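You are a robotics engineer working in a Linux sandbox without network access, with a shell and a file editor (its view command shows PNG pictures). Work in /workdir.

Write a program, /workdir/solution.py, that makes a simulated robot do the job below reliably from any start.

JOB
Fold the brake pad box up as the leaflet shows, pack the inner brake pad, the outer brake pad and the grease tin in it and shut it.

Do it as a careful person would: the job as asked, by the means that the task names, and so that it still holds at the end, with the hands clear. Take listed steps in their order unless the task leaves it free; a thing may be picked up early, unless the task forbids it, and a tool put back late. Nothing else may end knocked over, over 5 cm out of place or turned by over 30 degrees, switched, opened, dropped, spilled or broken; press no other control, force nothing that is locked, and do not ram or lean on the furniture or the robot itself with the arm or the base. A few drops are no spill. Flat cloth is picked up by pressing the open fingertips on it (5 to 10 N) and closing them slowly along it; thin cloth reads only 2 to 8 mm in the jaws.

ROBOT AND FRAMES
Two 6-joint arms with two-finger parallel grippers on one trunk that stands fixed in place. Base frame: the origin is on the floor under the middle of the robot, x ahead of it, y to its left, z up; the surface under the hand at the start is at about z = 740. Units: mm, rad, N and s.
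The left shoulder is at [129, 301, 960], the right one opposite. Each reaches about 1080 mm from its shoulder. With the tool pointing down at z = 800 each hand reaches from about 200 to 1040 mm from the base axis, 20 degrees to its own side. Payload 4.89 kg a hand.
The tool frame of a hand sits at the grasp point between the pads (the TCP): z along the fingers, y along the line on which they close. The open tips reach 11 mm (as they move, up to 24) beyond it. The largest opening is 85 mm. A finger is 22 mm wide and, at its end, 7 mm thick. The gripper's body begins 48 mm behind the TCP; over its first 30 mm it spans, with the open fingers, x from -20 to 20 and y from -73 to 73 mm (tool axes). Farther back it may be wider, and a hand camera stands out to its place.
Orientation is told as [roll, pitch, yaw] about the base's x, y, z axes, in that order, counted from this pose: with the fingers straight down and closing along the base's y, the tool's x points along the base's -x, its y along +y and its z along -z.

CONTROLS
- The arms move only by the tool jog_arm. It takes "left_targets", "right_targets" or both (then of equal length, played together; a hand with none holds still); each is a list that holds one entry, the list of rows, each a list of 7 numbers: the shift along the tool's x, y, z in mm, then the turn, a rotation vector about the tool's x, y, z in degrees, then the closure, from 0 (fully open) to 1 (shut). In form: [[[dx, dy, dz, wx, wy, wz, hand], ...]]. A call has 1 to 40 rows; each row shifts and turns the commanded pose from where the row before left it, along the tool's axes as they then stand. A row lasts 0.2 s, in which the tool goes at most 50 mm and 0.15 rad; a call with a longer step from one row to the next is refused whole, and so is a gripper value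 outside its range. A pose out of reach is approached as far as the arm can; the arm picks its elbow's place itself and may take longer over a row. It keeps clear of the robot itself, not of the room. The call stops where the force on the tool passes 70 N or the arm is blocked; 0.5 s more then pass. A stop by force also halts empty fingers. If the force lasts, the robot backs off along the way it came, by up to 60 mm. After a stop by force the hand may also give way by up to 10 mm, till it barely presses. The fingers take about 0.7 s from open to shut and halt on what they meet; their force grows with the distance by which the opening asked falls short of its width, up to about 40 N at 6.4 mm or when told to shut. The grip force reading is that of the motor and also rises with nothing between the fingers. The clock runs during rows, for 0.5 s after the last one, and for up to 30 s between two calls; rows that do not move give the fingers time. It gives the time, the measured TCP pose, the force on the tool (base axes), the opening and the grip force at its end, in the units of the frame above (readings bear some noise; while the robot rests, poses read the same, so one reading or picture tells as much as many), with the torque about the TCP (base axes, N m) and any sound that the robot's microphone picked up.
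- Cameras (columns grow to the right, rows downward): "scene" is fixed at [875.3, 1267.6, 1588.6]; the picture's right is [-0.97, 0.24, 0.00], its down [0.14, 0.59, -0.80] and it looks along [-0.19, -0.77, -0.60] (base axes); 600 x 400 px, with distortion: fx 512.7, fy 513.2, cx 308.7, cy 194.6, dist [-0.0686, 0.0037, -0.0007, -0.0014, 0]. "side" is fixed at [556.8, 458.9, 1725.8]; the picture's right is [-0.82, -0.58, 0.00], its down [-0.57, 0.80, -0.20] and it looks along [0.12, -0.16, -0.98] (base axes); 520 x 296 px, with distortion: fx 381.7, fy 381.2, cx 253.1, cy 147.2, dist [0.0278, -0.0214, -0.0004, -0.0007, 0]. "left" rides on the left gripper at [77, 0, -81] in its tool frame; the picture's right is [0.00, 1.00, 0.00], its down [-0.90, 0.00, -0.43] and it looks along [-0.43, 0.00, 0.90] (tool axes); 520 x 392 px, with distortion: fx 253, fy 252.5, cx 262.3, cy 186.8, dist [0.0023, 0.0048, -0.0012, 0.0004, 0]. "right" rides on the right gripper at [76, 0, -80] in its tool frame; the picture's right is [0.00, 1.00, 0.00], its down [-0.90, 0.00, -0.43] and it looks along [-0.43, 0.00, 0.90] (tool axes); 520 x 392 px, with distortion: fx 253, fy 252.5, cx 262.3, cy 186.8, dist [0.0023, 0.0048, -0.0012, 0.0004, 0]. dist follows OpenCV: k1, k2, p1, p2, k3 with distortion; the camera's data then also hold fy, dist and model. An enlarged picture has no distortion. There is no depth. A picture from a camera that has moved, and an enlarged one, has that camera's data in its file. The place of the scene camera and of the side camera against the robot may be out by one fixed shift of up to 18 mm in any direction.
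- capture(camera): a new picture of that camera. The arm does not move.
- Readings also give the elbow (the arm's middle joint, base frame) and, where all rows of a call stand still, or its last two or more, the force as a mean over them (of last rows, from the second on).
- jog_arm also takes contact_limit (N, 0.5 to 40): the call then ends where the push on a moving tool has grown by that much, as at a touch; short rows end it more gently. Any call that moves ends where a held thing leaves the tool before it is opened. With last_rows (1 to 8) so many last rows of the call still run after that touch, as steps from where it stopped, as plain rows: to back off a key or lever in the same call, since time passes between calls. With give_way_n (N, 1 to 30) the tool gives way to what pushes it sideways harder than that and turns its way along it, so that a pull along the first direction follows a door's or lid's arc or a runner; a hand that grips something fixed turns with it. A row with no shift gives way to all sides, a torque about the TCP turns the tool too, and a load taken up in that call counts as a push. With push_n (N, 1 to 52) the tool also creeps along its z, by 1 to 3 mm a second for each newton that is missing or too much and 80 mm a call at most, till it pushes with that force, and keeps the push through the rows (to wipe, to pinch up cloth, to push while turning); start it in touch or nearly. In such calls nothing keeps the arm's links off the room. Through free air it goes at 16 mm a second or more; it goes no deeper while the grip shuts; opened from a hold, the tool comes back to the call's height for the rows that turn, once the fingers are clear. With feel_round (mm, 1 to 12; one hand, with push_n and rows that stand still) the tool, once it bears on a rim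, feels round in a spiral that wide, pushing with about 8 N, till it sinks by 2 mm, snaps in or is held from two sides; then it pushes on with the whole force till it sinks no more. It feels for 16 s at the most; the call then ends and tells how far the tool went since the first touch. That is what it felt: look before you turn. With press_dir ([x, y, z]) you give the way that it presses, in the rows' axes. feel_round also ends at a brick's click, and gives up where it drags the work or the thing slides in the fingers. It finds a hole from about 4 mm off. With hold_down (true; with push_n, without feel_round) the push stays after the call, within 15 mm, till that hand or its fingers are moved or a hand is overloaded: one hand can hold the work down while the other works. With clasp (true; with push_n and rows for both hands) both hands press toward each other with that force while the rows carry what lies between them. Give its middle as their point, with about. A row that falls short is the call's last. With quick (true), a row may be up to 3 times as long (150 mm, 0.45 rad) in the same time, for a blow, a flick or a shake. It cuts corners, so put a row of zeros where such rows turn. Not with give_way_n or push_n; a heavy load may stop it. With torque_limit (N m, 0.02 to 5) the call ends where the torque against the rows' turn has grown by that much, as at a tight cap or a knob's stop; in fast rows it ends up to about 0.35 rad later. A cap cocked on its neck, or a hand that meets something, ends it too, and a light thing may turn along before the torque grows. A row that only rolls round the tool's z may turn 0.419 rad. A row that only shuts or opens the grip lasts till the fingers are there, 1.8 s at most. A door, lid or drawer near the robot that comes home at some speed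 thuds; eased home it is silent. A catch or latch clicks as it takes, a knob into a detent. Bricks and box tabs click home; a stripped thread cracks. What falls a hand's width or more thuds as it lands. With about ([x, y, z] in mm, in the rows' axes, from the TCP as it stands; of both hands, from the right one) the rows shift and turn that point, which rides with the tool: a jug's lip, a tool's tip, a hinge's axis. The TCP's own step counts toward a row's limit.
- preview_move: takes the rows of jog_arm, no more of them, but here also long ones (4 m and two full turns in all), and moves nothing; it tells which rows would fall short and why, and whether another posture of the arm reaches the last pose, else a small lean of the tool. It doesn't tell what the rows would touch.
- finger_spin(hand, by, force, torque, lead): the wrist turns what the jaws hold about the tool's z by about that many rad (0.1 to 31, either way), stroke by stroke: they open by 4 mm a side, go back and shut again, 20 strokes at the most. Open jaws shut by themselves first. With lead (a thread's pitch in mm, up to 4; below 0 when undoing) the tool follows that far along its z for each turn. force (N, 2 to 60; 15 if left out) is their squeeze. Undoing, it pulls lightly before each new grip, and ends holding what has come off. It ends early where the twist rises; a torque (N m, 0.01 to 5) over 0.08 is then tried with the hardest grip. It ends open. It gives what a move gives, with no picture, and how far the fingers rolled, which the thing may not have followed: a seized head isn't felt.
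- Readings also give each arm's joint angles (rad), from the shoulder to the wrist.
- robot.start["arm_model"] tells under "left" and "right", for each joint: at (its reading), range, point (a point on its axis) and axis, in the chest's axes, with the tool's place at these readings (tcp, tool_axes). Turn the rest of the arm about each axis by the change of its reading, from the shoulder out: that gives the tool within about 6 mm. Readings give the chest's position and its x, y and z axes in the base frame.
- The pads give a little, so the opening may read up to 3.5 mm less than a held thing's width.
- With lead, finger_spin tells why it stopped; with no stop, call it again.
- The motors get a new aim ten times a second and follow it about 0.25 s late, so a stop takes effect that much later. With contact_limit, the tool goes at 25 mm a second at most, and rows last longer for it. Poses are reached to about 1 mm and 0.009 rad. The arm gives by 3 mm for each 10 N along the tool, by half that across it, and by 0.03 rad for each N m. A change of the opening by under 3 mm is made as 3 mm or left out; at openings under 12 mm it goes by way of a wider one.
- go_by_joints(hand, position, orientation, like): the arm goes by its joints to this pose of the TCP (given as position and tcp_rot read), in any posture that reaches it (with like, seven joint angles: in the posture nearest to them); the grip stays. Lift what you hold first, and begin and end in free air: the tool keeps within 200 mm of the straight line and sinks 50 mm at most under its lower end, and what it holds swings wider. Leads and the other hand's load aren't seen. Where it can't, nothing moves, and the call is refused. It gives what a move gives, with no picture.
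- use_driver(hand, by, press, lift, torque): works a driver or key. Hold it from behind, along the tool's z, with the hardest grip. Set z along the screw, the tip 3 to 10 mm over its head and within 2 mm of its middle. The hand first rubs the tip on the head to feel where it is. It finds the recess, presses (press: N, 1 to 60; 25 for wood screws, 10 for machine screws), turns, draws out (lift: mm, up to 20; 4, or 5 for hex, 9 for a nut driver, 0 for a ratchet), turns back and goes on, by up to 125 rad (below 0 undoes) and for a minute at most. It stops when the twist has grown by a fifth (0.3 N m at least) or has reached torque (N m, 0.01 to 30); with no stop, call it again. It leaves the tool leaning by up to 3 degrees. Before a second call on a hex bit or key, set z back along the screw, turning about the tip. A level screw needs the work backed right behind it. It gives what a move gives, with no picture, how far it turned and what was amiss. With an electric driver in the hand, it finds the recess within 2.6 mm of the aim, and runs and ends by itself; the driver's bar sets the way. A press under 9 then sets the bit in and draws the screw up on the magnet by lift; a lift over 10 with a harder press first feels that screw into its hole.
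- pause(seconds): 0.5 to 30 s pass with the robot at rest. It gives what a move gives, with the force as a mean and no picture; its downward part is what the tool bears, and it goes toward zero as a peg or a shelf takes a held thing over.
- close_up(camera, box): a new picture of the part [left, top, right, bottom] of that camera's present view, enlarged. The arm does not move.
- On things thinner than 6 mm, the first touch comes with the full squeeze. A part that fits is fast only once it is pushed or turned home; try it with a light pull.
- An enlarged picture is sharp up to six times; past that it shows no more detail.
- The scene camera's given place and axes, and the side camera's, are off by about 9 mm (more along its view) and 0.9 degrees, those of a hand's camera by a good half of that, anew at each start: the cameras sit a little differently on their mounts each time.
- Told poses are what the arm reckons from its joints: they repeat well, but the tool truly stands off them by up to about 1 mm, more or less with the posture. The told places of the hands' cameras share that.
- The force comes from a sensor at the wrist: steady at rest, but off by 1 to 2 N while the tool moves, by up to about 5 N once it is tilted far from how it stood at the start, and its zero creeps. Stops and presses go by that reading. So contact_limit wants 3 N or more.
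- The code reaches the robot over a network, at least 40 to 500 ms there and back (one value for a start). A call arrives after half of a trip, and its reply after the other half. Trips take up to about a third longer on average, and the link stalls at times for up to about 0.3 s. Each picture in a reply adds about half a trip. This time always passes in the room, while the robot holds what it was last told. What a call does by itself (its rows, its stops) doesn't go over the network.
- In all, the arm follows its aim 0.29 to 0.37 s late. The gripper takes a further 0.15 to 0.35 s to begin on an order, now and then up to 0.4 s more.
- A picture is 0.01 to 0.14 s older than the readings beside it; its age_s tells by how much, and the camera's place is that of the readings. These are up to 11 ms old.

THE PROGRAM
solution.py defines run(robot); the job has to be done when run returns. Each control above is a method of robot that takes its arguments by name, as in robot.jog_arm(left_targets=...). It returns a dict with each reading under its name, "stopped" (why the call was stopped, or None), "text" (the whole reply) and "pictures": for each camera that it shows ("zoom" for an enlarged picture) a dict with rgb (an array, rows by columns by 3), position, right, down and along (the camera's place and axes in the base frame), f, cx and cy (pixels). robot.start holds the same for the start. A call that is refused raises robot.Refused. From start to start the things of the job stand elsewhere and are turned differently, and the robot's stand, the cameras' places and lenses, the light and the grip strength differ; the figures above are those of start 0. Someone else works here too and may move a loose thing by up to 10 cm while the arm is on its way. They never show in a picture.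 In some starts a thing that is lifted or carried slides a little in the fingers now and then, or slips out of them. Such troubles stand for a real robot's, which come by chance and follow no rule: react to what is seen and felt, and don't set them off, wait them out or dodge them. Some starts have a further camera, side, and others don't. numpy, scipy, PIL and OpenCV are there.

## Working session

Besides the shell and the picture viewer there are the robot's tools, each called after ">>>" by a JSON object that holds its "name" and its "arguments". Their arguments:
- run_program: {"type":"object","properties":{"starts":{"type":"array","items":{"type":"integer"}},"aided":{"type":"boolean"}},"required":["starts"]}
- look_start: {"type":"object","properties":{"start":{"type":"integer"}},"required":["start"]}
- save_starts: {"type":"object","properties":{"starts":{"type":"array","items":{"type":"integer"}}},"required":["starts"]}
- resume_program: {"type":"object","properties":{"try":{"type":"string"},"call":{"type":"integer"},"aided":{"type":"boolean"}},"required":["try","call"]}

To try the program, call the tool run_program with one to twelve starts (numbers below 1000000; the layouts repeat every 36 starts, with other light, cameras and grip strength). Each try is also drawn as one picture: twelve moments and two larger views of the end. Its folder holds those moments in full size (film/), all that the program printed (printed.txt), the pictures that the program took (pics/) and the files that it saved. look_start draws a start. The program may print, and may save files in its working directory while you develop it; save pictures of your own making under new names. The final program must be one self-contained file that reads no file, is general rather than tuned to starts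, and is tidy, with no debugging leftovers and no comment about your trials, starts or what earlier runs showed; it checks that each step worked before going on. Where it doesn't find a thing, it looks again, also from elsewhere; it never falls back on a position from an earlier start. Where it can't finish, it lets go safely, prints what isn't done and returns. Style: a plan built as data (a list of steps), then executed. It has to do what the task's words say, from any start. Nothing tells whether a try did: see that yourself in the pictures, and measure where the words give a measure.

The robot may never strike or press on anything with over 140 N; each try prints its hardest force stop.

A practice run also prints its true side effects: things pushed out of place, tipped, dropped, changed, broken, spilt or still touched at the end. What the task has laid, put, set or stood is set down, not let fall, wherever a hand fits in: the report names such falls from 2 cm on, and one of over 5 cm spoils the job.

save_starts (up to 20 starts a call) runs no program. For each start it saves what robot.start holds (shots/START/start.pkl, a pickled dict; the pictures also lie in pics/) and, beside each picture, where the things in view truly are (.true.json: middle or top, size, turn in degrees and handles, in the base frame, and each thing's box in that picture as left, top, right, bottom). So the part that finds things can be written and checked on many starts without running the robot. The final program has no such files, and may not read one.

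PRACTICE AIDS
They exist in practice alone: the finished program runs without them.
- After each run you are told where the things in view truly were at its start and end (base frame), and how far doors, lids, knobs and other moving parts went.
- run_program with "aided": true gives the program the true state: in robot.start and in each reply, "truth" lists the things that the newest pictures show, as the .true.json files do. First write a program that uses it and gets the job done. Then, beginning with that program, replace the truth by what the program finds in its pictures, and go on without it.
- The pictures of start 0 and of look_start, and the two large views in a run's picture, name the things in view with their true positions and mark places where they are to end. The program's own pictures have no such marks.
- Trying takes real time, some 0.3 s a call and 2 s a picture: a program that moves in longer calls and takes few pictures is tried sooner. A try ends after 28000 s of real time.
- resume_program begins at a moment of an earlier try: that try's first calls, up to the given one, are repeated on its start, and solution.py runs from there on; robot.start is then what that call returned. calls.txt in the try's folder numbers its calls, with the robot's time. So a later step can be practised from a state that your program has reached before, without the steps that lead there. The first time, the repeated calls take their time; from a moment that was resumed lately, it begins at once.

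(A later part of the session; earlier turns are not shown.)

```bash
cd /workdir; ls; ls src tmp dev; wc -l src/*; cat src/a_base.py src/b_box.py
```

```text
dev
pics
runs
shots
solution.py
src
start0
tmp
dev:
e1.py
e10.py
e11.py
e12.py
e13.py
e14.py
e15.py
e16.py
e17.py
e18.py
e19.py
e2.py
e20.py
e21.py
e22.py
e23.py
e24.py
e25.py
e26.py
e27.py
e28.py
e3.py
e4.py
e5.py
e6.py
e7.py
e8.py
e9.py
kin.py
lib.py
mk.sh

src:
a_base.py
b_box.py
c_see.py
d_folds.py
e_plan.py

tmp:
a.png
b.png
boxposes.json
col.py
geo.py
lay.py
leaf.png
ov.py
p1.py
rect.py
sc0.png
sc1.png
sc2.png
scene.pkl
sil.py
t.py
t1.py
top.py
top0.png
top1.png
v1.py
  137 src/a_base.py
   92 src/b_box.py
  145 src/c_see.py
  175 src/d_folds.py
  116 src/e_plan.py
  665 total
"""Fold the brake pad box, pack the two pads and the grease tin, and shut it.

Lengths are in mm, angles in degrees. A hand's pose is (tip, R): the point where the shut
fingers end, and the tool's axes. The box frame has its origin on the table under the middle
of the box's floor, y towards the lid and z up.
"""
import itertools
from collections import namedtuple

import cv2
import numpy as np
from scipy.optimize import least_squares
from scipy.spatial.transform import Rotation

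X, Y, Z = np.eye(3)
HANDS = ('left', 'right')
OTHER = {'left': 'right', 'right': 'left'}
SIGN = {'left': 1, 'right': -1}
TOOL_DOWN = np.diag([-1., 1., -1.])
TIP = 24.
FULL_OPENING = 85.2


class Trouble(Exception):
    """A step can't go on the way it was planned."""


# ---------------------------------------------------------------- geometry

def vec(*parts):
    return np.array(parts, float)


def unit(v):
    return v / np.linalg.norm(v)


def sin(deg):
    return np.sin(np.radians(deg))


def cos(deg):
    return np.cos(np.radians(deg))


def heading(deg):
    return vec(cos(deg), sin(deg), 0)


def bearing(v):
    return np.degrees(np.arctan2(v[1], v[0]))


def wrap(deg):
    return (deg + 180) % 360 - 180


def rot(axis, deg):
    return Rotation.from_rotvec(unit(axis) * np.radians(deg)).as_matrix()


def tool(camera_side, lean_to=None, lean=0):
    """Axes of a tool that points down, with its x to camera_side and its wrist leant over."""
    R = np.column_stack([camera_side, np.cross(camera_side, Z), -Z])
    return rot(np.cross(Z, lean_to), lean) @ R if lean else R


def stack(poses):
    return np.array([p[0] for p in poses]), np.array([p[1] for p in poses])


def finger_shortfall(opening):
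    """How far the fingertips stay behind the tip point at this opening."""
    return 57 - np.sqrt(57.5 ** 2 - (37 - (FULL_OPENING - opening) / 2) ** 2)


# ---------------------------------------------------------------- the arms' shape

# Balls that cover the gripper: tool x, tool y, height over the tip, radius.
GRIPPER = np.array([
    (0, 0, 13, 13), (0, 0, 32, 15), (0, 17, 56, 18), (0, -17, 56, 18), (0, 44, 90, 20),
    (0, -44, 90, 20), (0, 0, 88, 22), (0, 28, 116, 22), (0, -28, 116, 22), (-38, 0, 127, 22),
    (82, 0, 127, 26), (52, 0, 152, 14), (0, 0, 150, 41), (0, 0, 188, 41), (0, 0, 226, 41)], float)
LINK_RADII = vec(42, 42, 42, 42, 42, 42, 42, 42, 42, 42, 44, 48, 60, 60, 60, 52, 52, 52, 52, 62)
RADII = np.concatenate([GRIPPER[:, 3], LINK_RADII])
JOINT_STIFFNESS = vec(2000, 2000, 2000, 500, 500, 500)


def gripper_balls(tips, Rs):
    return tips[:, None] + np.einsum('nij,kj->nki', Rs, GRIPPER[:, :3] * (1, 1, -1))


class Posture:
    """Where an arm's joints and links lie for a row of hand poses."""

    def __init__(self, hand, tips, Rs):
        s = SIGN[hand]
        self.z = z = Rs[:, :, 2]
        self.wrist = wrist = tips - 266 * z
        self.shoulder = shoulder = vec(60, 420 * s, 960) + 0 * tips
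        out = wrist - shoulder
        radius = np.maximum(np.hypot(out[:, 0], out[:, 1]), 135)
        pan = np.arctan2(out[:, 1], out[:, 0]) + s * np.arcsin(134 / radius)
        ahead = np.stack([np.cos(pan), np.sin(pan), 0 * pan], 1)
        self.across = across = s * np.cross(ahead, Z)
        bend = -s * np.cross(z, across)
        self.bend = bend = bend / np.linalg.norm(bend, axis=1, keepdims=True)
        self.knuckle = knuckle = wrist - 100 * bend
        far, high = ((knuckle - shoulder) * ahead).sum(1), knuckle[:, 2] - 960
        span = np.hypot(far, high)
        fold = np.arccos(np.clip((span ** 2 - 425 ** 2 - 392 ** 2) / (2 * 425 * 392), -1, 1))
        rise = np.arctan2(far, high) - np.arctan2(392 * np.sin(fold), 425 + 392 * np.cos(fold))
        self.elbow = elbow = shoulder + 425 * (np.sin(rise)[:, None] * ahead + np.cos(rise)[:, None] * Z)
        self.pan = np.degrees(pan)
        roll = np.degrees(np.arctan2((Rs[:, :, 1] * bend).sum(1), -(Rs[:, :, 0] * bend).sum(1)))
        self.slack = np.minimum.reduce([3 * (812 - span), far - 170, 5 * (172 - abs(roll))])
        fore, upper = knuckle - 130 * across, elbow + 138 * across
        links = [wrist + 8 * z, wrist - 22 * z, wrist + 20 * bend, wrist - 50 * bend, knuckle + 20 * across,
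                 knuckle - 50 * across, fore - 20 * across]
        links += [fore + (elbow - fore) * k for k in (.15, .32, .49, .66, .83)]
        links += [elbow, elbow + 80 * across, upper + 10 * across]
        links += [upper + (shoulder - elbow) * k for k in (.2, .4, .6, .8, 1)]
        self.balls = np.concatenate([gripper_balls(tips, Rs), np.stack(links, 1)], 1)

    def compliance(self):
        """How far the tip gives for each newton, in the first of the poses."""
        z, tip = self.z[0], self.wrist[0] + 266 * self.z[0]
        axes = ((Z, self.shoulder), (self.across[0], self.shoulder), (self.across[0], self.elbow),
                (self.across[0], self.knuckle), (self.bend[0], self.wrist), (z, self.wrist))
        J = np.array([np.cross(axis, tip - point[0]) for axis, point in axes]).T
        return .85 * (J / JOINT_STIFFNESS @ J.T / 1000 + .17 * np.eye(3) + .13 * np.outer(z, z))


def gaps(a, ra, b, rb):
    """Smallest gap between each set of balls in a and the balls b."""
    d2 = (a * a).sum(-1)[..., None] + (b * b).sum(-1) - 2 * a @ b.T
    return (np.sqrt(np.maximum(d2, 0)) - ra[:, None] - rb).min((-1, -2))


# ---------------------------------------------------------------- the box's shape

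CARD = 3.
Panel = namedtuple('Panel', 'parent hinge out outline')


def both_halves(half):
    return half + [(-x, y) for x, y in reversed(half)]


def flat_panels():
    """Every panel of the flat blank: what it hangs on, its crease and its outline."""
    panels = {
        'floor': Panel(None, (0, 0), Y, both_halves([(91.5, -74), (91.5, 74)])),
        'front wall': Panel('floor', (0, -74), -Y, both_halves([(93, -117), (93, -78), (91.5, -74)])),
        'wall top': Panel('front wall', (0, -117), -Y, both_halves([(88.5, -124), (89, -117)])),
        'inner wall': Panel('wall top', (0, -124), -Y, both_halves(
            [(32, -164), (35, -167), (65, -167), (68, -164), (85.2, -164), (88.5, -124)])),
        'back wall': Panel('floor', (0, 74), Y, both_halves([(91.5, 74), (91.5, 117)])),
        'lid': Panel('back wall', (0, 117), Y, both_halves([(87, 117), (87, 255)])),
        'flap': Panel('lid', (0, 255), Y, both_halves([(81.5, 255), (70.5, 289.5)])),
    }
    for s, name in ((-1, 'left '), (1, 'right ')):
        for part, parent, hinge, out, outline in (
                ('side', 'floor', (91.5, 0), s * X, [(91.5, -70.7), (134.5, -70.7), (134.5, 70.7), (91.5, 70.7)]),
                ('front ear', name + 'side', (0, -70.7), -Y,
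                 [(94.5, -126), (121.5, -126), (132.3, -106), (132.3, -70.7), (94.5, -70.7)]),
                ('back ear', name + 'side', (0, 70.7), Y,
                 [(94.5, 70.7), (132.3, 70.7), (132.3, 100), (122, 120), (94.5, 120)]),
                ('wing', 'lid', (87, 0), s * X, [(87, 122), (94, 124), (100, 128), (107.5, 135.5), (115.4, 148),
                                                 (121.7, 161), (121.7, 234), (87, 248)])):
            panels[name + part] = Panel(parent, (s * hinge[0], hinge[1]), out, [(s * x, y) for x, y in outline[::s]])
    return panels


PANELS = flat_panels()
SIDE_NAME = {-1: 'left ', 1: 'right '}


def rim(outline, spacing):
    """Points along a counter-clockwise outline, with its direction at each."""
    points, along = [], []
    for a, b in zip(np.array(outline, float), np.roll(outline, -1, 0)):
        n = max(1, round(np.linalg.norm(b - a) / spacing))
        points += [a + (b - a) * (i + .5) / n for i in range(n)]
        along += [unit(b - a)] * n
    return np.array(points), np.array(along)


def raised(points, z):
    points = np.asarray(points, float)
    return np.concatenate([points, np.full(points.shape[:-1] + (1,), float(z))], -1)


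def fold(angles):
    """For each panel (R, t) that takes its flat points to where they are at these crease angles."""
    frames = {'floor': (np.eye(3), np.zeros(3))}
    for name, panel in PANELS.items():
        if panel.parent:
            R, t = frames[panel.parent]
            turn, hinge = rot(np.cross(panel.out, Z), angles.get(name, 0)), vec(*panel.hinge, CARD / 2)
            frames[name] = R @ turn, R @ (hinge - turn @ hinge) + t
    return frames


def card_points(angles):
    """Points that outline the folded card in the box frame, for keeping clear of it."""
    return np.concatenate([raised(rim(PANELS[name].outline, 14)[0], CARD / 2) @ R.T + t
                           for name, (R, t) in fold(angles).items()])


class Place(namedtuple('Place', 'origin yaw')):
    """A frame that stands upright on the table."""

    @property
    def axes(self):
        c, s = cos(self.yaw), sin(self.yaw)
        return np.array([[c, -s, 0], [s, c, 0], [0, 0, 1]])

    def to_base(self, points):
        return self.origin + points @ self.axes.T

    def to_local(self, points):
        return (points - self.origin) @ self.axes

    def pose(self, local):
        return (self.to_base(local[0]), self.axes @ local[1]) + tuple(local[2:])

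    def moved(self, dx, dy, turn=0):
        return Place(self.origin + (dx, dy, 0), self.yaw + turn)
```

```bash
cd /workdir; cat src/c_see.py src/d_folds.py
```

```text
# ---------------------------------------------------------------- pictures

def sample(image, uv, outside=0):
    """Image values at pixel places of any shape."""
    flat = uv.reshape(-1, 2).astype(np.float32)
    rows = np.resize(flat, (-(-len(flat) // 1024), 1024, 2))
    values = cv2.remap(image, rows, None, cv2.INTER_LINEAR, borderValue=(outside,) * 4)
    return values.reshape((-1,) + image.shape[2:])[:len(flat)].reshape(uv.shape[:-1] + image.shape[2:])


class View:
    """A picture with its camera. warmth is 0 on the table, about 0.4 on greys and 0.75 on card."""

    def __init__(self, picture, arms, table_colour=None):
        self.picture = picture
        self.position = np.array(picture['position'], float)
        self.axes = np.column_stack([picture['right'], picture['down'], picture['along']])
        self.rgb = picture['rgb'].astype(np.float32) + 4
        self.seen = np.ones(self.rgb.shape[:2], np.float32)
        self.hide(arms)
        log = np.log(cv2.GaussianBlur(self.rgb, (0, 0), .7))
        if table_colour is None:
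            cool = cv2.blur(log[..., 0] - log[..., 2], (5, 5))
            shown = (self.seen > 0) & (log[..., 1] > np.percentile(log[..., 1], 75) - 1)
            table_colour = np.median(log[shown & (cool < np.percentile(cool[shown], 4) + .17)], 0)
        self.table_colour = table_colour
        log -= table_colour
        self.warmth = log[..., 0] - log[..., 2]
        self.green = log[..., 1] - (log[..., 0] + log[..., 2]) / 2
        self.light = log.mean(2)

    def hide(self, arms):
        for balls in arms:
            for ball, radius in zip(balls, RADII):
                local = (ball - self.position) @ self.axes
                if local[2] > 130 and np.hypot(*local[:2]) < 1.4 * local[2]:
                    size = self.picture['f'] * (radius + 8) * np.linalg.norm(local) / local[2] ** 2
                    cv2.circle(self.seen, tuple(int(u) for u in self.project(ball)), int(size), 0, -1)

    def project(self, points, position=None, axes=None):
        """Pixel places of points; those behind or far beside the camera land off the picture."""
        p = self.picture
        local = (points - (self.position if position is None else position)) @ (self.axes if axes is None else axes)
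        depth = np.maximum(local[..., 2], 1e-3)
        x, y = np.clip(local[..., 0] / depth, -1.6, 1.6), np.clip(local[..., 1] / depth, -1.6, 1.6)
        k1, k2, p1, p2, k3 = p['dist'] if p.get('dist') is not None else np.zeros(5)
        r2 = np.minimum(x * x + y * y, 2)
        gain = 1 + r2 * (k1 + r2 * (k2 + r2 * k3))
        x, y = x * gain + 2 * p1 * x * y + p2 * (r2 + 2 * x * x), y * gain + p1 * (r2 + 2 * y * y) + 2 * p2 * x * y
        return np.stack([p['f'] * x + p['cx'], p.get('fy', p['f']) * y + p['cy']], -1)

    def at(self, image, points):
        """Values of one of the view's images at points in the room; 0 where they are not seen."""
        return sample((image * self.seen).astype(np.float32), self.project(points))

    def card(self):
        """+1 where the picture shows card, -1 where it shows something else."""
        return np.where((self.warmth > .55) & (self.warmth < 1.05) & (self.green > 0) & (self.light > -.6), 1., -1.)


def floor_grid(middle, half, cell):
    steps = np.arange(-half, half + cell / 2, cell)
    return middle + raised(np.stack(np.meshgrid(steps, steps), -1), 0)


def blobs(mask, opening=0):
    """Masks of the connected parts, the largest first."""
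    mask = mask.astype(np.uint8)
    if opening:
        mask = cv2.morphologyEx(mask, cv2.MORPH_OPEN, cv2.getStructuringElement(cv2.MORPH_ELLIPSE, (opening,) * 2))
    count, labels, stats, _ = cv2.connectedComponentsWithStats(mask, connectivity=4)
    return [labels == i for i in sorted(range(1, count), key=lambda i: -stats[i, cv2.CC_STAT_AREA])[:12]]


def match_shape(evidence, outlines, middle, half, cell, yaws):
    """The place near middle where the outlines best cover evidence > 0, and the share that fits."""
    n = round((max(np.linalg.norm(outline, axis=1).max() for outline in outlines) + 40) / cell)
    grid = floor_grid(middle, half + n * cell, cell)
    found = np.clip(evidence(grid), -1, 1).astype(np.float32)
    brush = cv2.getStructuringElement(cv2.MORPH_ELLIPSE, (2 * round(30 / cell) + 1,) * 2)
    best = (None, -np.inf)
    for yaw in yaws:
        shape = np.zeros((2 * n + 1,) * 2, np.uint8)
        for outline in outlines:
            corners = Place(np.zeros(3), yaw).to_base(raised(outline, 0))[:, :2] / cell + n
            cv2.fillPoly(shape, [np.round(corners * 16).astype(np.int32)], 1, shift=4)
        ring = cv2.dilate(shape, brush) - shape
        template = (shape / shape.sum() - ring / ring.sum()).astype(np.float32) / 2
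        _, score, _, (col, row) = cv2.minMaxLoc(cv2.matchTemplate(found, template, cv2.TM_CCORR))
        if score > best[1]:
            best = (Place(grid[row + n, col + n], yaw), score)
    return best


def find_blank(views, middle, half, cell, yaws):
    return match_shape(lambda grid: sum(view.at(view.card(), grid + CARD * Z) for view in views),
                       [panel.outline for panel in PANELS.values()], middle, half, cell, yaws)


TABLE_HALF = vec(465, 352)


def find_table(view, blank):
    blue = np.where((view.warmth < .2) & (view.light > -.5), 1., -.5)
    outline = TABLE_HALF * np.array([(-1, -1), (1, -1), (1, 1), (-1, 1)])
    return match_shape(lambda grid: view.at(blue, grid), [outline], blank.origin, 480, 8, np.arange(0, 180, 1.5))[0]


LEAFLET_HALF, LEAFLET_HEIGHT, LEAFLET_RIDGE, LEAFLET_DEPTH = 210, 265, 134, 193


def leaflet_face(across, up):
    """Points of the leaflet's sloping face; its frame has y from the foot of the face to the back."""
    slope = unit(vec(0, LEAFLET_RIDGE, LEAFLET_HEIGHT))
    return np.asarray(across, float)[:, None] * X + np.asarray(up, float)[:, None] * slope


def find_leaflet(view, table):
    """The place of the standing leaflet: a bright, grey-white sheet with a darker surround."""
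    white = np.where((view.warmth > .2) & (view.warmth < .6), np.clip(view.light, -.2, 1), -.2)
    tall = np.hypot(LEAFLET_RIDGE, LEAFLET_HEIGHT)
    points, along = rim([(-LEAFLET_HALF, 0), (LEAFLET_HALF, 0), (LEAFLET_HALF, tall), (-LEAFLET_HALF, tall)], 45)
    inward = along[:, ::-1] * (-1, 1)

    def scores(places, band, blur):
        image = cv2.GaussianBlur((white * view.seen).astype(np.float32), (0, 0), blur)
        weight = cv2.GaussianBlur(view.seen, (0, 0), blur)
        local = np.stack([leaflet_face(*(points + k * band * inward).T) for k in (1, -1)])
        uv = view.project(np.array([place.to_base(local) for place in places]))
        seen = sample(weight, uv)
        value = sample(image, uv) / np.maximum(seen, .3)
        return (np.clip(value[:, 0] - value[:, 1], -.3, .3) * (seen.min(1) > .3)).mean(1)

    places = [Place(table.to_base(vec(x, y, 0)), table.yaw + turn)
              for x, y in itertools.product(*[np.arange(-half, half, 25) for half in TABLE_HALF])
              for turn in (0, 90, 180, 270)]
    places = [place for place in places if place.to_local(view.position)[1] < 0]
    best = places[np.argmax(scores(places, 28, 4))]
    for step, band, blur in ((10, 16, 2.5), (4, 9, 1.2)):
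        places = [best.moved(i * step, j * step, k * step / 4) for i, j, k in itertools.product(range(-3, 4), repeat=3)]
        found = scores(places, band, blur)
        best = places[np.argmax(found)]
    return best, found.max()


# ---------------------------------------------------------------- how each fold is made
# A fold is a list of actions in the box frame. One hand works, the other holds the box down.

FINGER = 11.
NO_PUSH = np.zeros(3)
Move = namedtuple('Move', 'tip R step push', defaults=(8, NO_PUSH))   # push: force put on the card there
Feel = namedtuple('Feel', 'push along')     # settle on that force; the touch tells where the card is
Press = namedtuple('Press', 'push low high seconds')    # settle on that force at a height within these
Brace = namedtuple('Brace', 'push')         # the holding hand's force from here on
Sweep = namedtuple('Sweep', 'moves')        # moves that give up if something jams
Dwell = namedtuple('Dwell', 'seconds')
Fold = namedtuple('Fold', 'facings actions spots stages')


def either_way(out):
    return [tool(out), tool(-out)]


def raise_edge(hinge, out, length, R, top=50, late=9, force=17, clear=6):
    """Lift a panel that lies flat by pressing a finger's side on its free edge and swinging up."""
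    def beside(reach, z):
        return hinge + out * (reach + FINGER) + z * Z
    squeeze = -force * out - 5 * Z
    actions = [Move(beside(length + clear, 12), R), Brace(5 * out - 45 * Z),
               Move(beside(length + clear, 0), R, 4, -4 * Z), Feel(-4 * Z, Z),
               Move(beside(length + 1, 0), R, 4, -4 * Z), Move(beside(length, 0), R, 2, squeeze), Feel(squeeze, out)]
    for t in range(0, top + 1, 2):
        push = -np.interp(t, (8, 28), (force, late)) * (cos(t) * out + 1.3 * sin(t) * Z) - 2 * Z
        actions.append(Move(beside(length * cos(t), length * sin(t)), R, 4, push))
    return actions + [Move(beside(length + 8, length * sin(top) - 4), R)]


def push_over(hinge, out, length, R, end, radius):
    """Push a panel that stands off the table on to the angle end."""
    def behind(t):
        if t < 90:
            reach, z = length * cos(t) + 1.5 * sin(t), max(2, (radius + 1.5) * sin(t) - (90 - t) / 4)
        else:
            reach, z = radius * cos(t) + 1.5 * sin(t), 1.5 + radius * sin(t) - 1.5 * cos(t)
        return Move(hinge + out * (reach + FINGER) + z * Z, R, 6)
    return [Move(hinge + out * (length + 8 + FINGER) + 3 * Z, R)] + [behind(t) for t in range(10, end + 1, 5)]


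def side_fold(s):
    """Card springs back, so the side is creased far past upright."""
    hinge, out = 91.5 * s * X, s * X

    def actions(R, angles):
        lift = raise_edge(hinge, out, 43, R) if angles[SIDE_NAME[s] + 'side'] < 7 else []
        press = -23 * Z - 5 * out
        return lift + push_over(hinge, out, 43, R, 150, 33) + [
            Move(hinge - 20 * out + 13 * Z, R, 3, press), Press(press, 6, 20, 6),
            Move(hinge - 19 * out + 20 * Z, R), Move(hinge + 2 * out + 36 * Z, R), Move(hinge + 25 * out + 45 * Z, R)]
    return Fold(either_way(out), actions, [(-s * x, y) for x in (40, 20) for y in (0, -35, 35)],
                [{SIDE_NAME[s] + 'side': t} for t in (90, 160)])


def ear_fold(s):
    """Swing in both ears of a side, then stand the side upright again."""
    def actions(R, angles):
        done = [Move(vec(s * 130, 0, 62), R), Brace(-30 * Z)]
        for e, ear in ((-1, 'front ear'), (1, 'back ear')):
            def behind(t, z=None):
                ahead, back = e * cos(t) * Y - s * sin(t) * X, e * sin(t) * Y + s * cos(t) * X
                z = np.interp(t, (50, 95), (7, 24)) if z is None else z
                offset = 35 * ahead + (1.5 + FINGER * abs(cos(t)) + 10 * abs(sin(t))) * back
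                return Move(vec(s * 91.5, e * 70.7, z) + offset, R, 12)
            if angles[SIDE_NAME[s] + ear] < 70:
                done += [behind(-85, 62), behind(-85), Sweep([behind(t) for t in range(-80, 161, 10)]), Dwell(1.5),
                         behind(135), behind(110), behind(110, 62)]
        return done + [Move(vec(s * x, 0, z), R, step) for x, z, step in (
            (126, 62, 20), (126, 28, 12), (108, 28, 8), (101, 28, 2), (101, 28, 2), (120, 28, 4), (120, 62, 12))]
    return Fold(either_way(s * X), actions, [(-s * x, y) for x in (40, 20) for y in (0, -25, 25)], [{}])


def front_fold():
    """Roll the wall top and the inner wall over the ears and seat the tabs in their slots."""
    def actions(R, angles):
        flat = angles['front wall'] + angles['wall top'] + angles['inner wall'] < 12
        done = raise_edge(-117 * Y, -Y, 47, R, top=56, late=6) if flat else []
        done += [Move(vec(0, -183, 30), R), Move(vec(0, -182, 0), R)]
        done += [Move(vec(0, y, z), R, 3) for y, z in (
            (-173, 0), (-167, 8), (-161, 14), (-151, 24), (-136, 38), (-121, 50), (-106, 59), (-89, 63), (-73, 62),
            (-61, 57), (-54, 50), (-33, 49), (-32, 35), (-32, 4))]
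        done.append(Brace(10 * Y - 48 * Z))
        done += [Move(vec(0, y, z), R, 1.5, vec(0, -ahead, up)) for y, z, ahead, up in (
            (-36.5, 3.5, 6, 2), (-40, 5.5, 10, 5), (-42.6, 10.3, 19, 3), (-49, 14, 20, 2), (-54.4, 16.6, 21, 4),
            (-55, 15.5, 27, -14), (-55, 9.3, 27, -16))]
        return done + [Dwell(1), Move(vec(0, -48, 9), R, 3), Brace(-30 * Z), Move(vec(0, -44, 60), R),
                       Move(vec(0, -70, 58), R), Move(vec(0, -70, 46), R, 3, -22 * Z), Press(-22 * Z, 43, 49.5, 2),
                       Move(vec(0, -70, 62), R, 4)]
    return Fold(either_way(-Y), actions, [(x, 40) for x in (0, -20, 20, -40, 40)], [{}])


def wing_fold(s):
    """Crease the wing flat, then ease it back to just past upright so that it slips inside the side."""
    hinge, out = vec(87 * s, 200, 0), s * X

    def actions(R, angles):
        lift = raise_edge(hinge, out, 34.7, R) if angles[SIDE_NAME[s] + 'wing'] < 7 else []
        return lift + push_over(hinge, out, 34.7, R, 150, 25.5) + [
            Move(hinge - 20 * out + 14 * Z, R, 3), Move(hinge - 20 * out + 6.5 * Z, R, 3, -14 * Z),
            Press(-14 * Z, 5, 12, 6)] + [Move(hinge + x * out + z * Z, R, step) for x, z, step in (
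                (-20, 14, 8), (0, 30, 8), (20, 46, 8), (-30, 46, 15), (-30, 25, 8), (-12.5, 25, 3), (-12.5, 25, 3),
                (-28, 25, 4), (-28, 50, 12))]
    return Fold(either_way(out), actions, [(-s * x, y) for x in (40, 20) for y in (190, 160, 220)],
                [{SIDE_NAME[s] + 'wing': t} for t in (90, 170)])


def flap_fold():
    """The flap is left springy: its press on the front wall is what keeps the lid shut."""
    def actions(R, angles):
        lift = raise_edge(255 * Y, Y, 34.5, R) if angles['flap'] < 7 else []
        return lift + push_over(255 * Y, Y, 34.5, R, 110, 26) + [Move(vec(0, 305, 32), R, 10)]
    return Fold(either_way(Y), actions, [(x, y) for x in (0, -30, 30) for y in (150, 175)], [{'flap': 110}])


def lid_lift():
    """Crease the lid on the back wall, which opens a gap under it."""
    def actions(R, angles):
        return raise_edge(117 * Y, Y, 139.5, R, top=54, late=8, force=11, clear=26) + [Move(vec(0, 300, 115), R, 12)]
    return Fold(either_way(Y), actions, [(x, -30) for x in (0, -35, 35)], [{'lid': 50}])


def lid_root(wall):
    return vec(0, 74 + 43 * cos(wall), 1.5 + 43 * sin(wall))


def on_lid(wall, lid, radius, offset=1.5):
    """The point outside the lid at this distance from its crease."""
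    t = wall + lid
    return lid_root(wall) + radius * vec(0, cos(t), sin(t)) + offset * vec(0, sin(t), -cos(t))


def back_fold():
    """A leant finger slips under the lid's side edge and swings it up with the back wall."""
    def actions(R, angles):
        s, gap = np.sign(R[0, 0]), max(angles['lid'] + 2 * angles['back wall'], 15)

        def corner(x, y, z, step=5):
            return Move(vec(s * x, y, max(z, 13.5)) + FINGER * R[:, 0], R, step)

        def under(wall, lid, depth):
            t = wall + lid
            _, y, z = on_lid(wall, lid, radius, 1.5 + 13 * sin(t) + max(depth * 1.43 * cos(t), 4 * cos(t)))
            return corner(87 - depth, y, z)
        radius = np.clip(19 / np.tan(np.radians(min(gap, 30))), 40, 80)
        y = 130 + radius
        return [corner(108, y, 45), Brace(-25 * Z), corner(104, y, 13.5), corner(79, y, 13.5)] + [
            under(*k) for k in ((5, 25, 9), (12, 27, 10), (22, 30, 11), (34, 33, 12), (46, 36, 13), (57, 38, 14),
                                (66, 40, 14))] + [Dwell(5)] + [
            under(*k, 14) for k in ((55, 34), (42, 28), (30, 24))] + [corner(125, 165, 50, 10)]
    return Fold([tool(s * X, s * X, 35) for s in (-1, 1)], actions, [(x, -35) for x in (0, -35, 35)],
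                [{'back wall': wall, 'lid': 40} for wall in (30, 68)])


def lid_finger(wall, lid, radius, lean):
    R = tool(Y, Y, lean)
    return Move(on_lid(wall, lid, radius) + FINGER * R[:, 0], R, 4)


def flap_finger(y, z):
    R = tool(-Y, -Y, 9)
    return Move(vec(0, y, z) + FINGER * R[:, 0], R, 8)


# Shutting: one finger swings the lid over while the other waits, then both tuck the flap in.
LID_SWING = [lid_finger(*k) for k in ((50, 27, 30, 25), (62, 30, 30, 25), (75, 32, 30, 25), (88, 34, 31, 25),
                                      (89, 36, 50, 24), (90, 42, 64, 22), (90, 55, 68, 20), (90, 66, 70, 18))]
LID_TUCK = [lid_finger(90, lid, 70 + (lid - 66) / 7, 18) for lid in (66, 67, 68, 69, 70, 71, 72, 74, 77, 80, 81, 81)]
FLAP_TUCK = [flap_finger(*k) for k in ((-86, 66), (-80, 62), (-75, 58), (-70, 54), (-66, 51), (-63, 49), (-61.5, 48.5),
                                       (-61, 48.5), (-61, 48.5), (-61, 48.5), (-70, 49), (-90, 52))]
FLAP_WAIT = flap_finger(-118, 62)
```

```bash
cd /workdir; cat src/e_plan.py; cat tmp/p1.py
```

```text
# ---------------------------------------------------------------- choosing hands and places

def moves_of(actions):
    return [move for action in actions
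            for move in (action.moves if isinstance(action, Sweep) else [action]) if isinstance(move, Move)]


def key_poses(moves, spacing=35):
    """A thinned list of poses that stands for the moves, with the way in and out from above."""
    kept = [(moves[0].tip + 50 * Z, moves[0].R), (moves[-1].tip + 50 * Z, moves[-1].R)]
    extremes = [pick(moves, key=lambda move: move.tip[i]) for i in range(2) for pick in (min, max)]
    for move in extremes + moves:
        if min(np.linalg.norm(move.tip - tip) for tip, _ in kept) > (5 if any(move is e for e in extremes) else spacing):
            kept.append(move[:2])
    return stack(kept)


class Room:
    """What the arms have to keep clear of: the leaflet, the wall behind it and the loose things."""

    def __init__(self, table, leaflet):
        self.table, self.leaflet = table, leaflet
        self.things = {}
        back = leaflet.axes[:, 1]
        i = np.argmax(abs(back @ table.axes[:, :2]))
        self.to_wall = table.axes[:, i] * np.sign(back @ table.axes[:, i])
        self.wall = table.origin @ self.to_wall + TABLE_HALF[i]

    def from_leaflet(self, points):
        x, y, z = np.moveaxis(self.leaflet.to_local(points), -1, 0)
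        face = unit(vec(-LEAFLET_HEIGHT, LEAFLET_RIDGE))
        before = np.maximum.reduce([face[0] * y + face[1] * z, y - LEAFLET_DEPTH, z - LEAFLET_HEIGHT])
        return np.hypot(np.maximum(before, 0), np.maximum(abs(x) - LEAFLET_HALF, 0))

    def from_table_edge(self, points):
        return (TABLE_HALF - abs(self.table.to_local(points)[..., :2])).min(-1)

    def thing_balls(self, but=()):
        """Centres of balls of radius 25 that cover the things lying on the table."""
        return np.array([thing.to_base(vec(x, 0, 5)) for name, thing in self.things.items() if name not in but
                         for x in ((-32, 0, 32) if 'pad' in name else (0,))] or [np.zeros(3)])

    def margin(self, hand, tips, Rs, but=()):
        """For each pose how many mm the arm has to spare, and the balls that cover it."""
        arm = Posture(hand, tips, Rs)
        around = np.minimum(self.from_leaflet(arm.balls), self.wall - arm.balls @ self.to_wall) - RADII - 10
        stand = np.maximum(arm.balls[..., 0] - 150, arm.balls[..., 2] - 820) - RADII
        things = self.thing_balls(but)
        low = gaps(arm.balls[:, :12], RADII[:12], things, np.full(len(things), 25.))
        return np.minimum.reduce([arm.slack, around.min(1), stand.min(1), 2 * low + 10]), arm.balls


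def between(balls, others):
    """Gap from each of several arms to all of the other arm's poses."""
    return gaps(balls, RADII, others.reshape(-1, 3), np.tile(RADII, len(others)))


HOLD_AXES = [(tool(heading(to + twist), heading(to), lean), lean / 6 + (twist > 0))
             for lean in (12, 21, 30) for to in range(0, 360, 45) for twist in (0, 45, 90, 180, 270, 315)]
ENOUGH = 25


class Chooser:
    """The ways to make one fold from these angles: which hand works, and how the other holds."""

    def __init__(self, fold_, angles):
        self.ways = []
        card = np.concatenate([card_points({**angles, **stage}) for stage in [{}] + fold_.stages])
        card = card[card[:, 2] > 8] if (card[:, 2] > 8).any() else -100 * Z[None]
        tips, Rs = stack([(vec(x, y, CARD + FINGER * np.hypot(*R[:2, 2])), R)
                          for x, y in fold_.spots for R, _ in HOLD_AXES])
        cost = np.tile([cost for _, cost in HOLD_AXES], len(fold_.spots))
        balls, radii = gripper_balls(tips, Rs), GRIPPER[:, 3]
        free = gaps(balls, radii, card, np.zeros(len(card)))
        for R in fold_.facings:
            actions = fold_.actions(R, angles)
            poses = key_poses(moves_of(actions))
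            worker = gripper_balls(*poses).reshape(-1, 3)
            room = np.minimum(3 * free, gaps(balls, radii, worker, np.tile(radii, len(poses[0]))) + 8)
            keep = np.flatnonzero(room > 5)
            keep = keep[np.argsort(cost[keep] - np.minimum(room[keep], ENOUGH), kind='stable')]
            self.ways.append((actions, poses, tips[keep], Rs[keep], cost[keep], room[keep]))

    def best(self, room, place):
        """(margin, working hand, its actions, the holding hand's pose in the box frame)"""
        best, top = (-np.inf, None, None, None), -np.inf
        for (actions, poses, tips, Rs, cost, free), hand in itertools.product(self.ways, HANDS):
            spare, worker = room.margin(hand, *place.pose(poses))
            limit = min(spare.min(), ENOUGH)
            if limit - 2 <= top:
                continue
            held, holder = room.margin(OTHER[hand], *place.pose((tips, Rs)))
            bound = np.minimum(np.minimum(held, free), limit)
            order = np.argsort(cost - bound, kind='stable')
            for i in range(0, len(order), 24):
                some = order[i:i + 24]
                if bound[some[0]] - cost[some[0]] <= top:
                    break
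                margin = np.minimum(bound[some], between(holder[some], worker))
                k = np.argmax(margin - cost[some])
                if margin[k] - cost[some[k]] > top:
                    top, best = margin[k] - cost[some[k]], (margin[k], hand, actions, (tips[some[k]], Rs[some[k]]))
        return best


def shutting_hands(room, place):
    """(margin, the hand that swings the lid) for shutting the box at this place."""
    swing = place.pose(key_poses([lid_finger(25, 20, 45, 25)] + LID_SWING + LID_TUCK))
    tuck = place.pose(key_poses([FLAP_WAIT] + FLAP_TUCK))
    ways = []
    for hand in HANDS:
        (a, swinger), (b, tucker) = room.margin(hand, *swing), room.margin(OTHER[hand], *tuck)
        ways.append((min(a.min(), b.min(), between(swinger, tucker).min() + 5), hand))
    return max(ways)
import pickle,sys,time,collections
sys.path.insert(0,'tmp'); from lay import L
S=pickle.load(open('tmp/scene.pkl','rb'))
SEQ=[('sideL',side_fold(-1),{'left side':95,'left front ear':-44,'left back ear':-44}),('sideR',side_fold(1),{'right side':95,'right front ear':-44,'right back ear':-44}),
('earL',ear_fold(-1),{'left side':92,'left front ear':87,'left back ear':87}),('earR',ear_fold(1),{'right side':92,'right front ear':87,'right back ear':87}),
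('front',front_fold(),{'front wall':90,'wall top':90,'inner wall':90}),('wingL',wing_fold(-1),{'left wing':95}),('wingR',wing_fold(1),{'right wing':95}),('flap',flap_fold(),{'flap':57}),('lid',lid_lift(),{'lid':24}),('back',back_fold(),{})]
ang={n:0 for n in PANELS}; CH=[]; t0=time.time()
for n,f,after in SEQ:
    CH.append(Chooser(f,ang)); ang={**ang,**after}; print(n,[(len(w[1][0]),len(w[2])) for w in CH[-1].ways],end=' ')
print(time.time()-t0)
def setup(s):
    b,tb,half,lf=S[s]; t=L[s]['brake pad box']; d=vec(*t['centre'][:2],740)-b[0]
    room=Room(Place(tb[0]+d,tb[1]),Place(lf[0]+d,lf[1]))
    for n in ('inner brake pad','outer brake pad','grease tin'): room.things[n]=Place(vec(*L[s][n]['centre'][:2],740),L[s][n]['yaw'])
    return room,Place(vec(*t['centre'][:2],740),t['yaw'])
def ev(room,p): return [round(c.best(room,p)[0]) for c in CH]+[round(shutting_hands(room,p)[0])]
if __name__=='__main__':
  for s in range(36):
    room,p=setup(s); t0=time.time(); print(s,p.origin[:2],p.yaw,ev(room,p),round(time.time()-t0,2))
  room,p=setup(23); room.things={}; room.wall=5000; room.leaflet=Place(vec(0,-3000,740),0)
  for c in ((600,-100),(600,100),(560,200),(560,300),(640,250)):
    print(c,[(y,min(m),SEQ[np.argmin(m)][0] if np.argmin(m)<10 else 'shut') for y in range(-180,180,30) for m in [ev(room,Place(vec(*c,740),y))]])
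```

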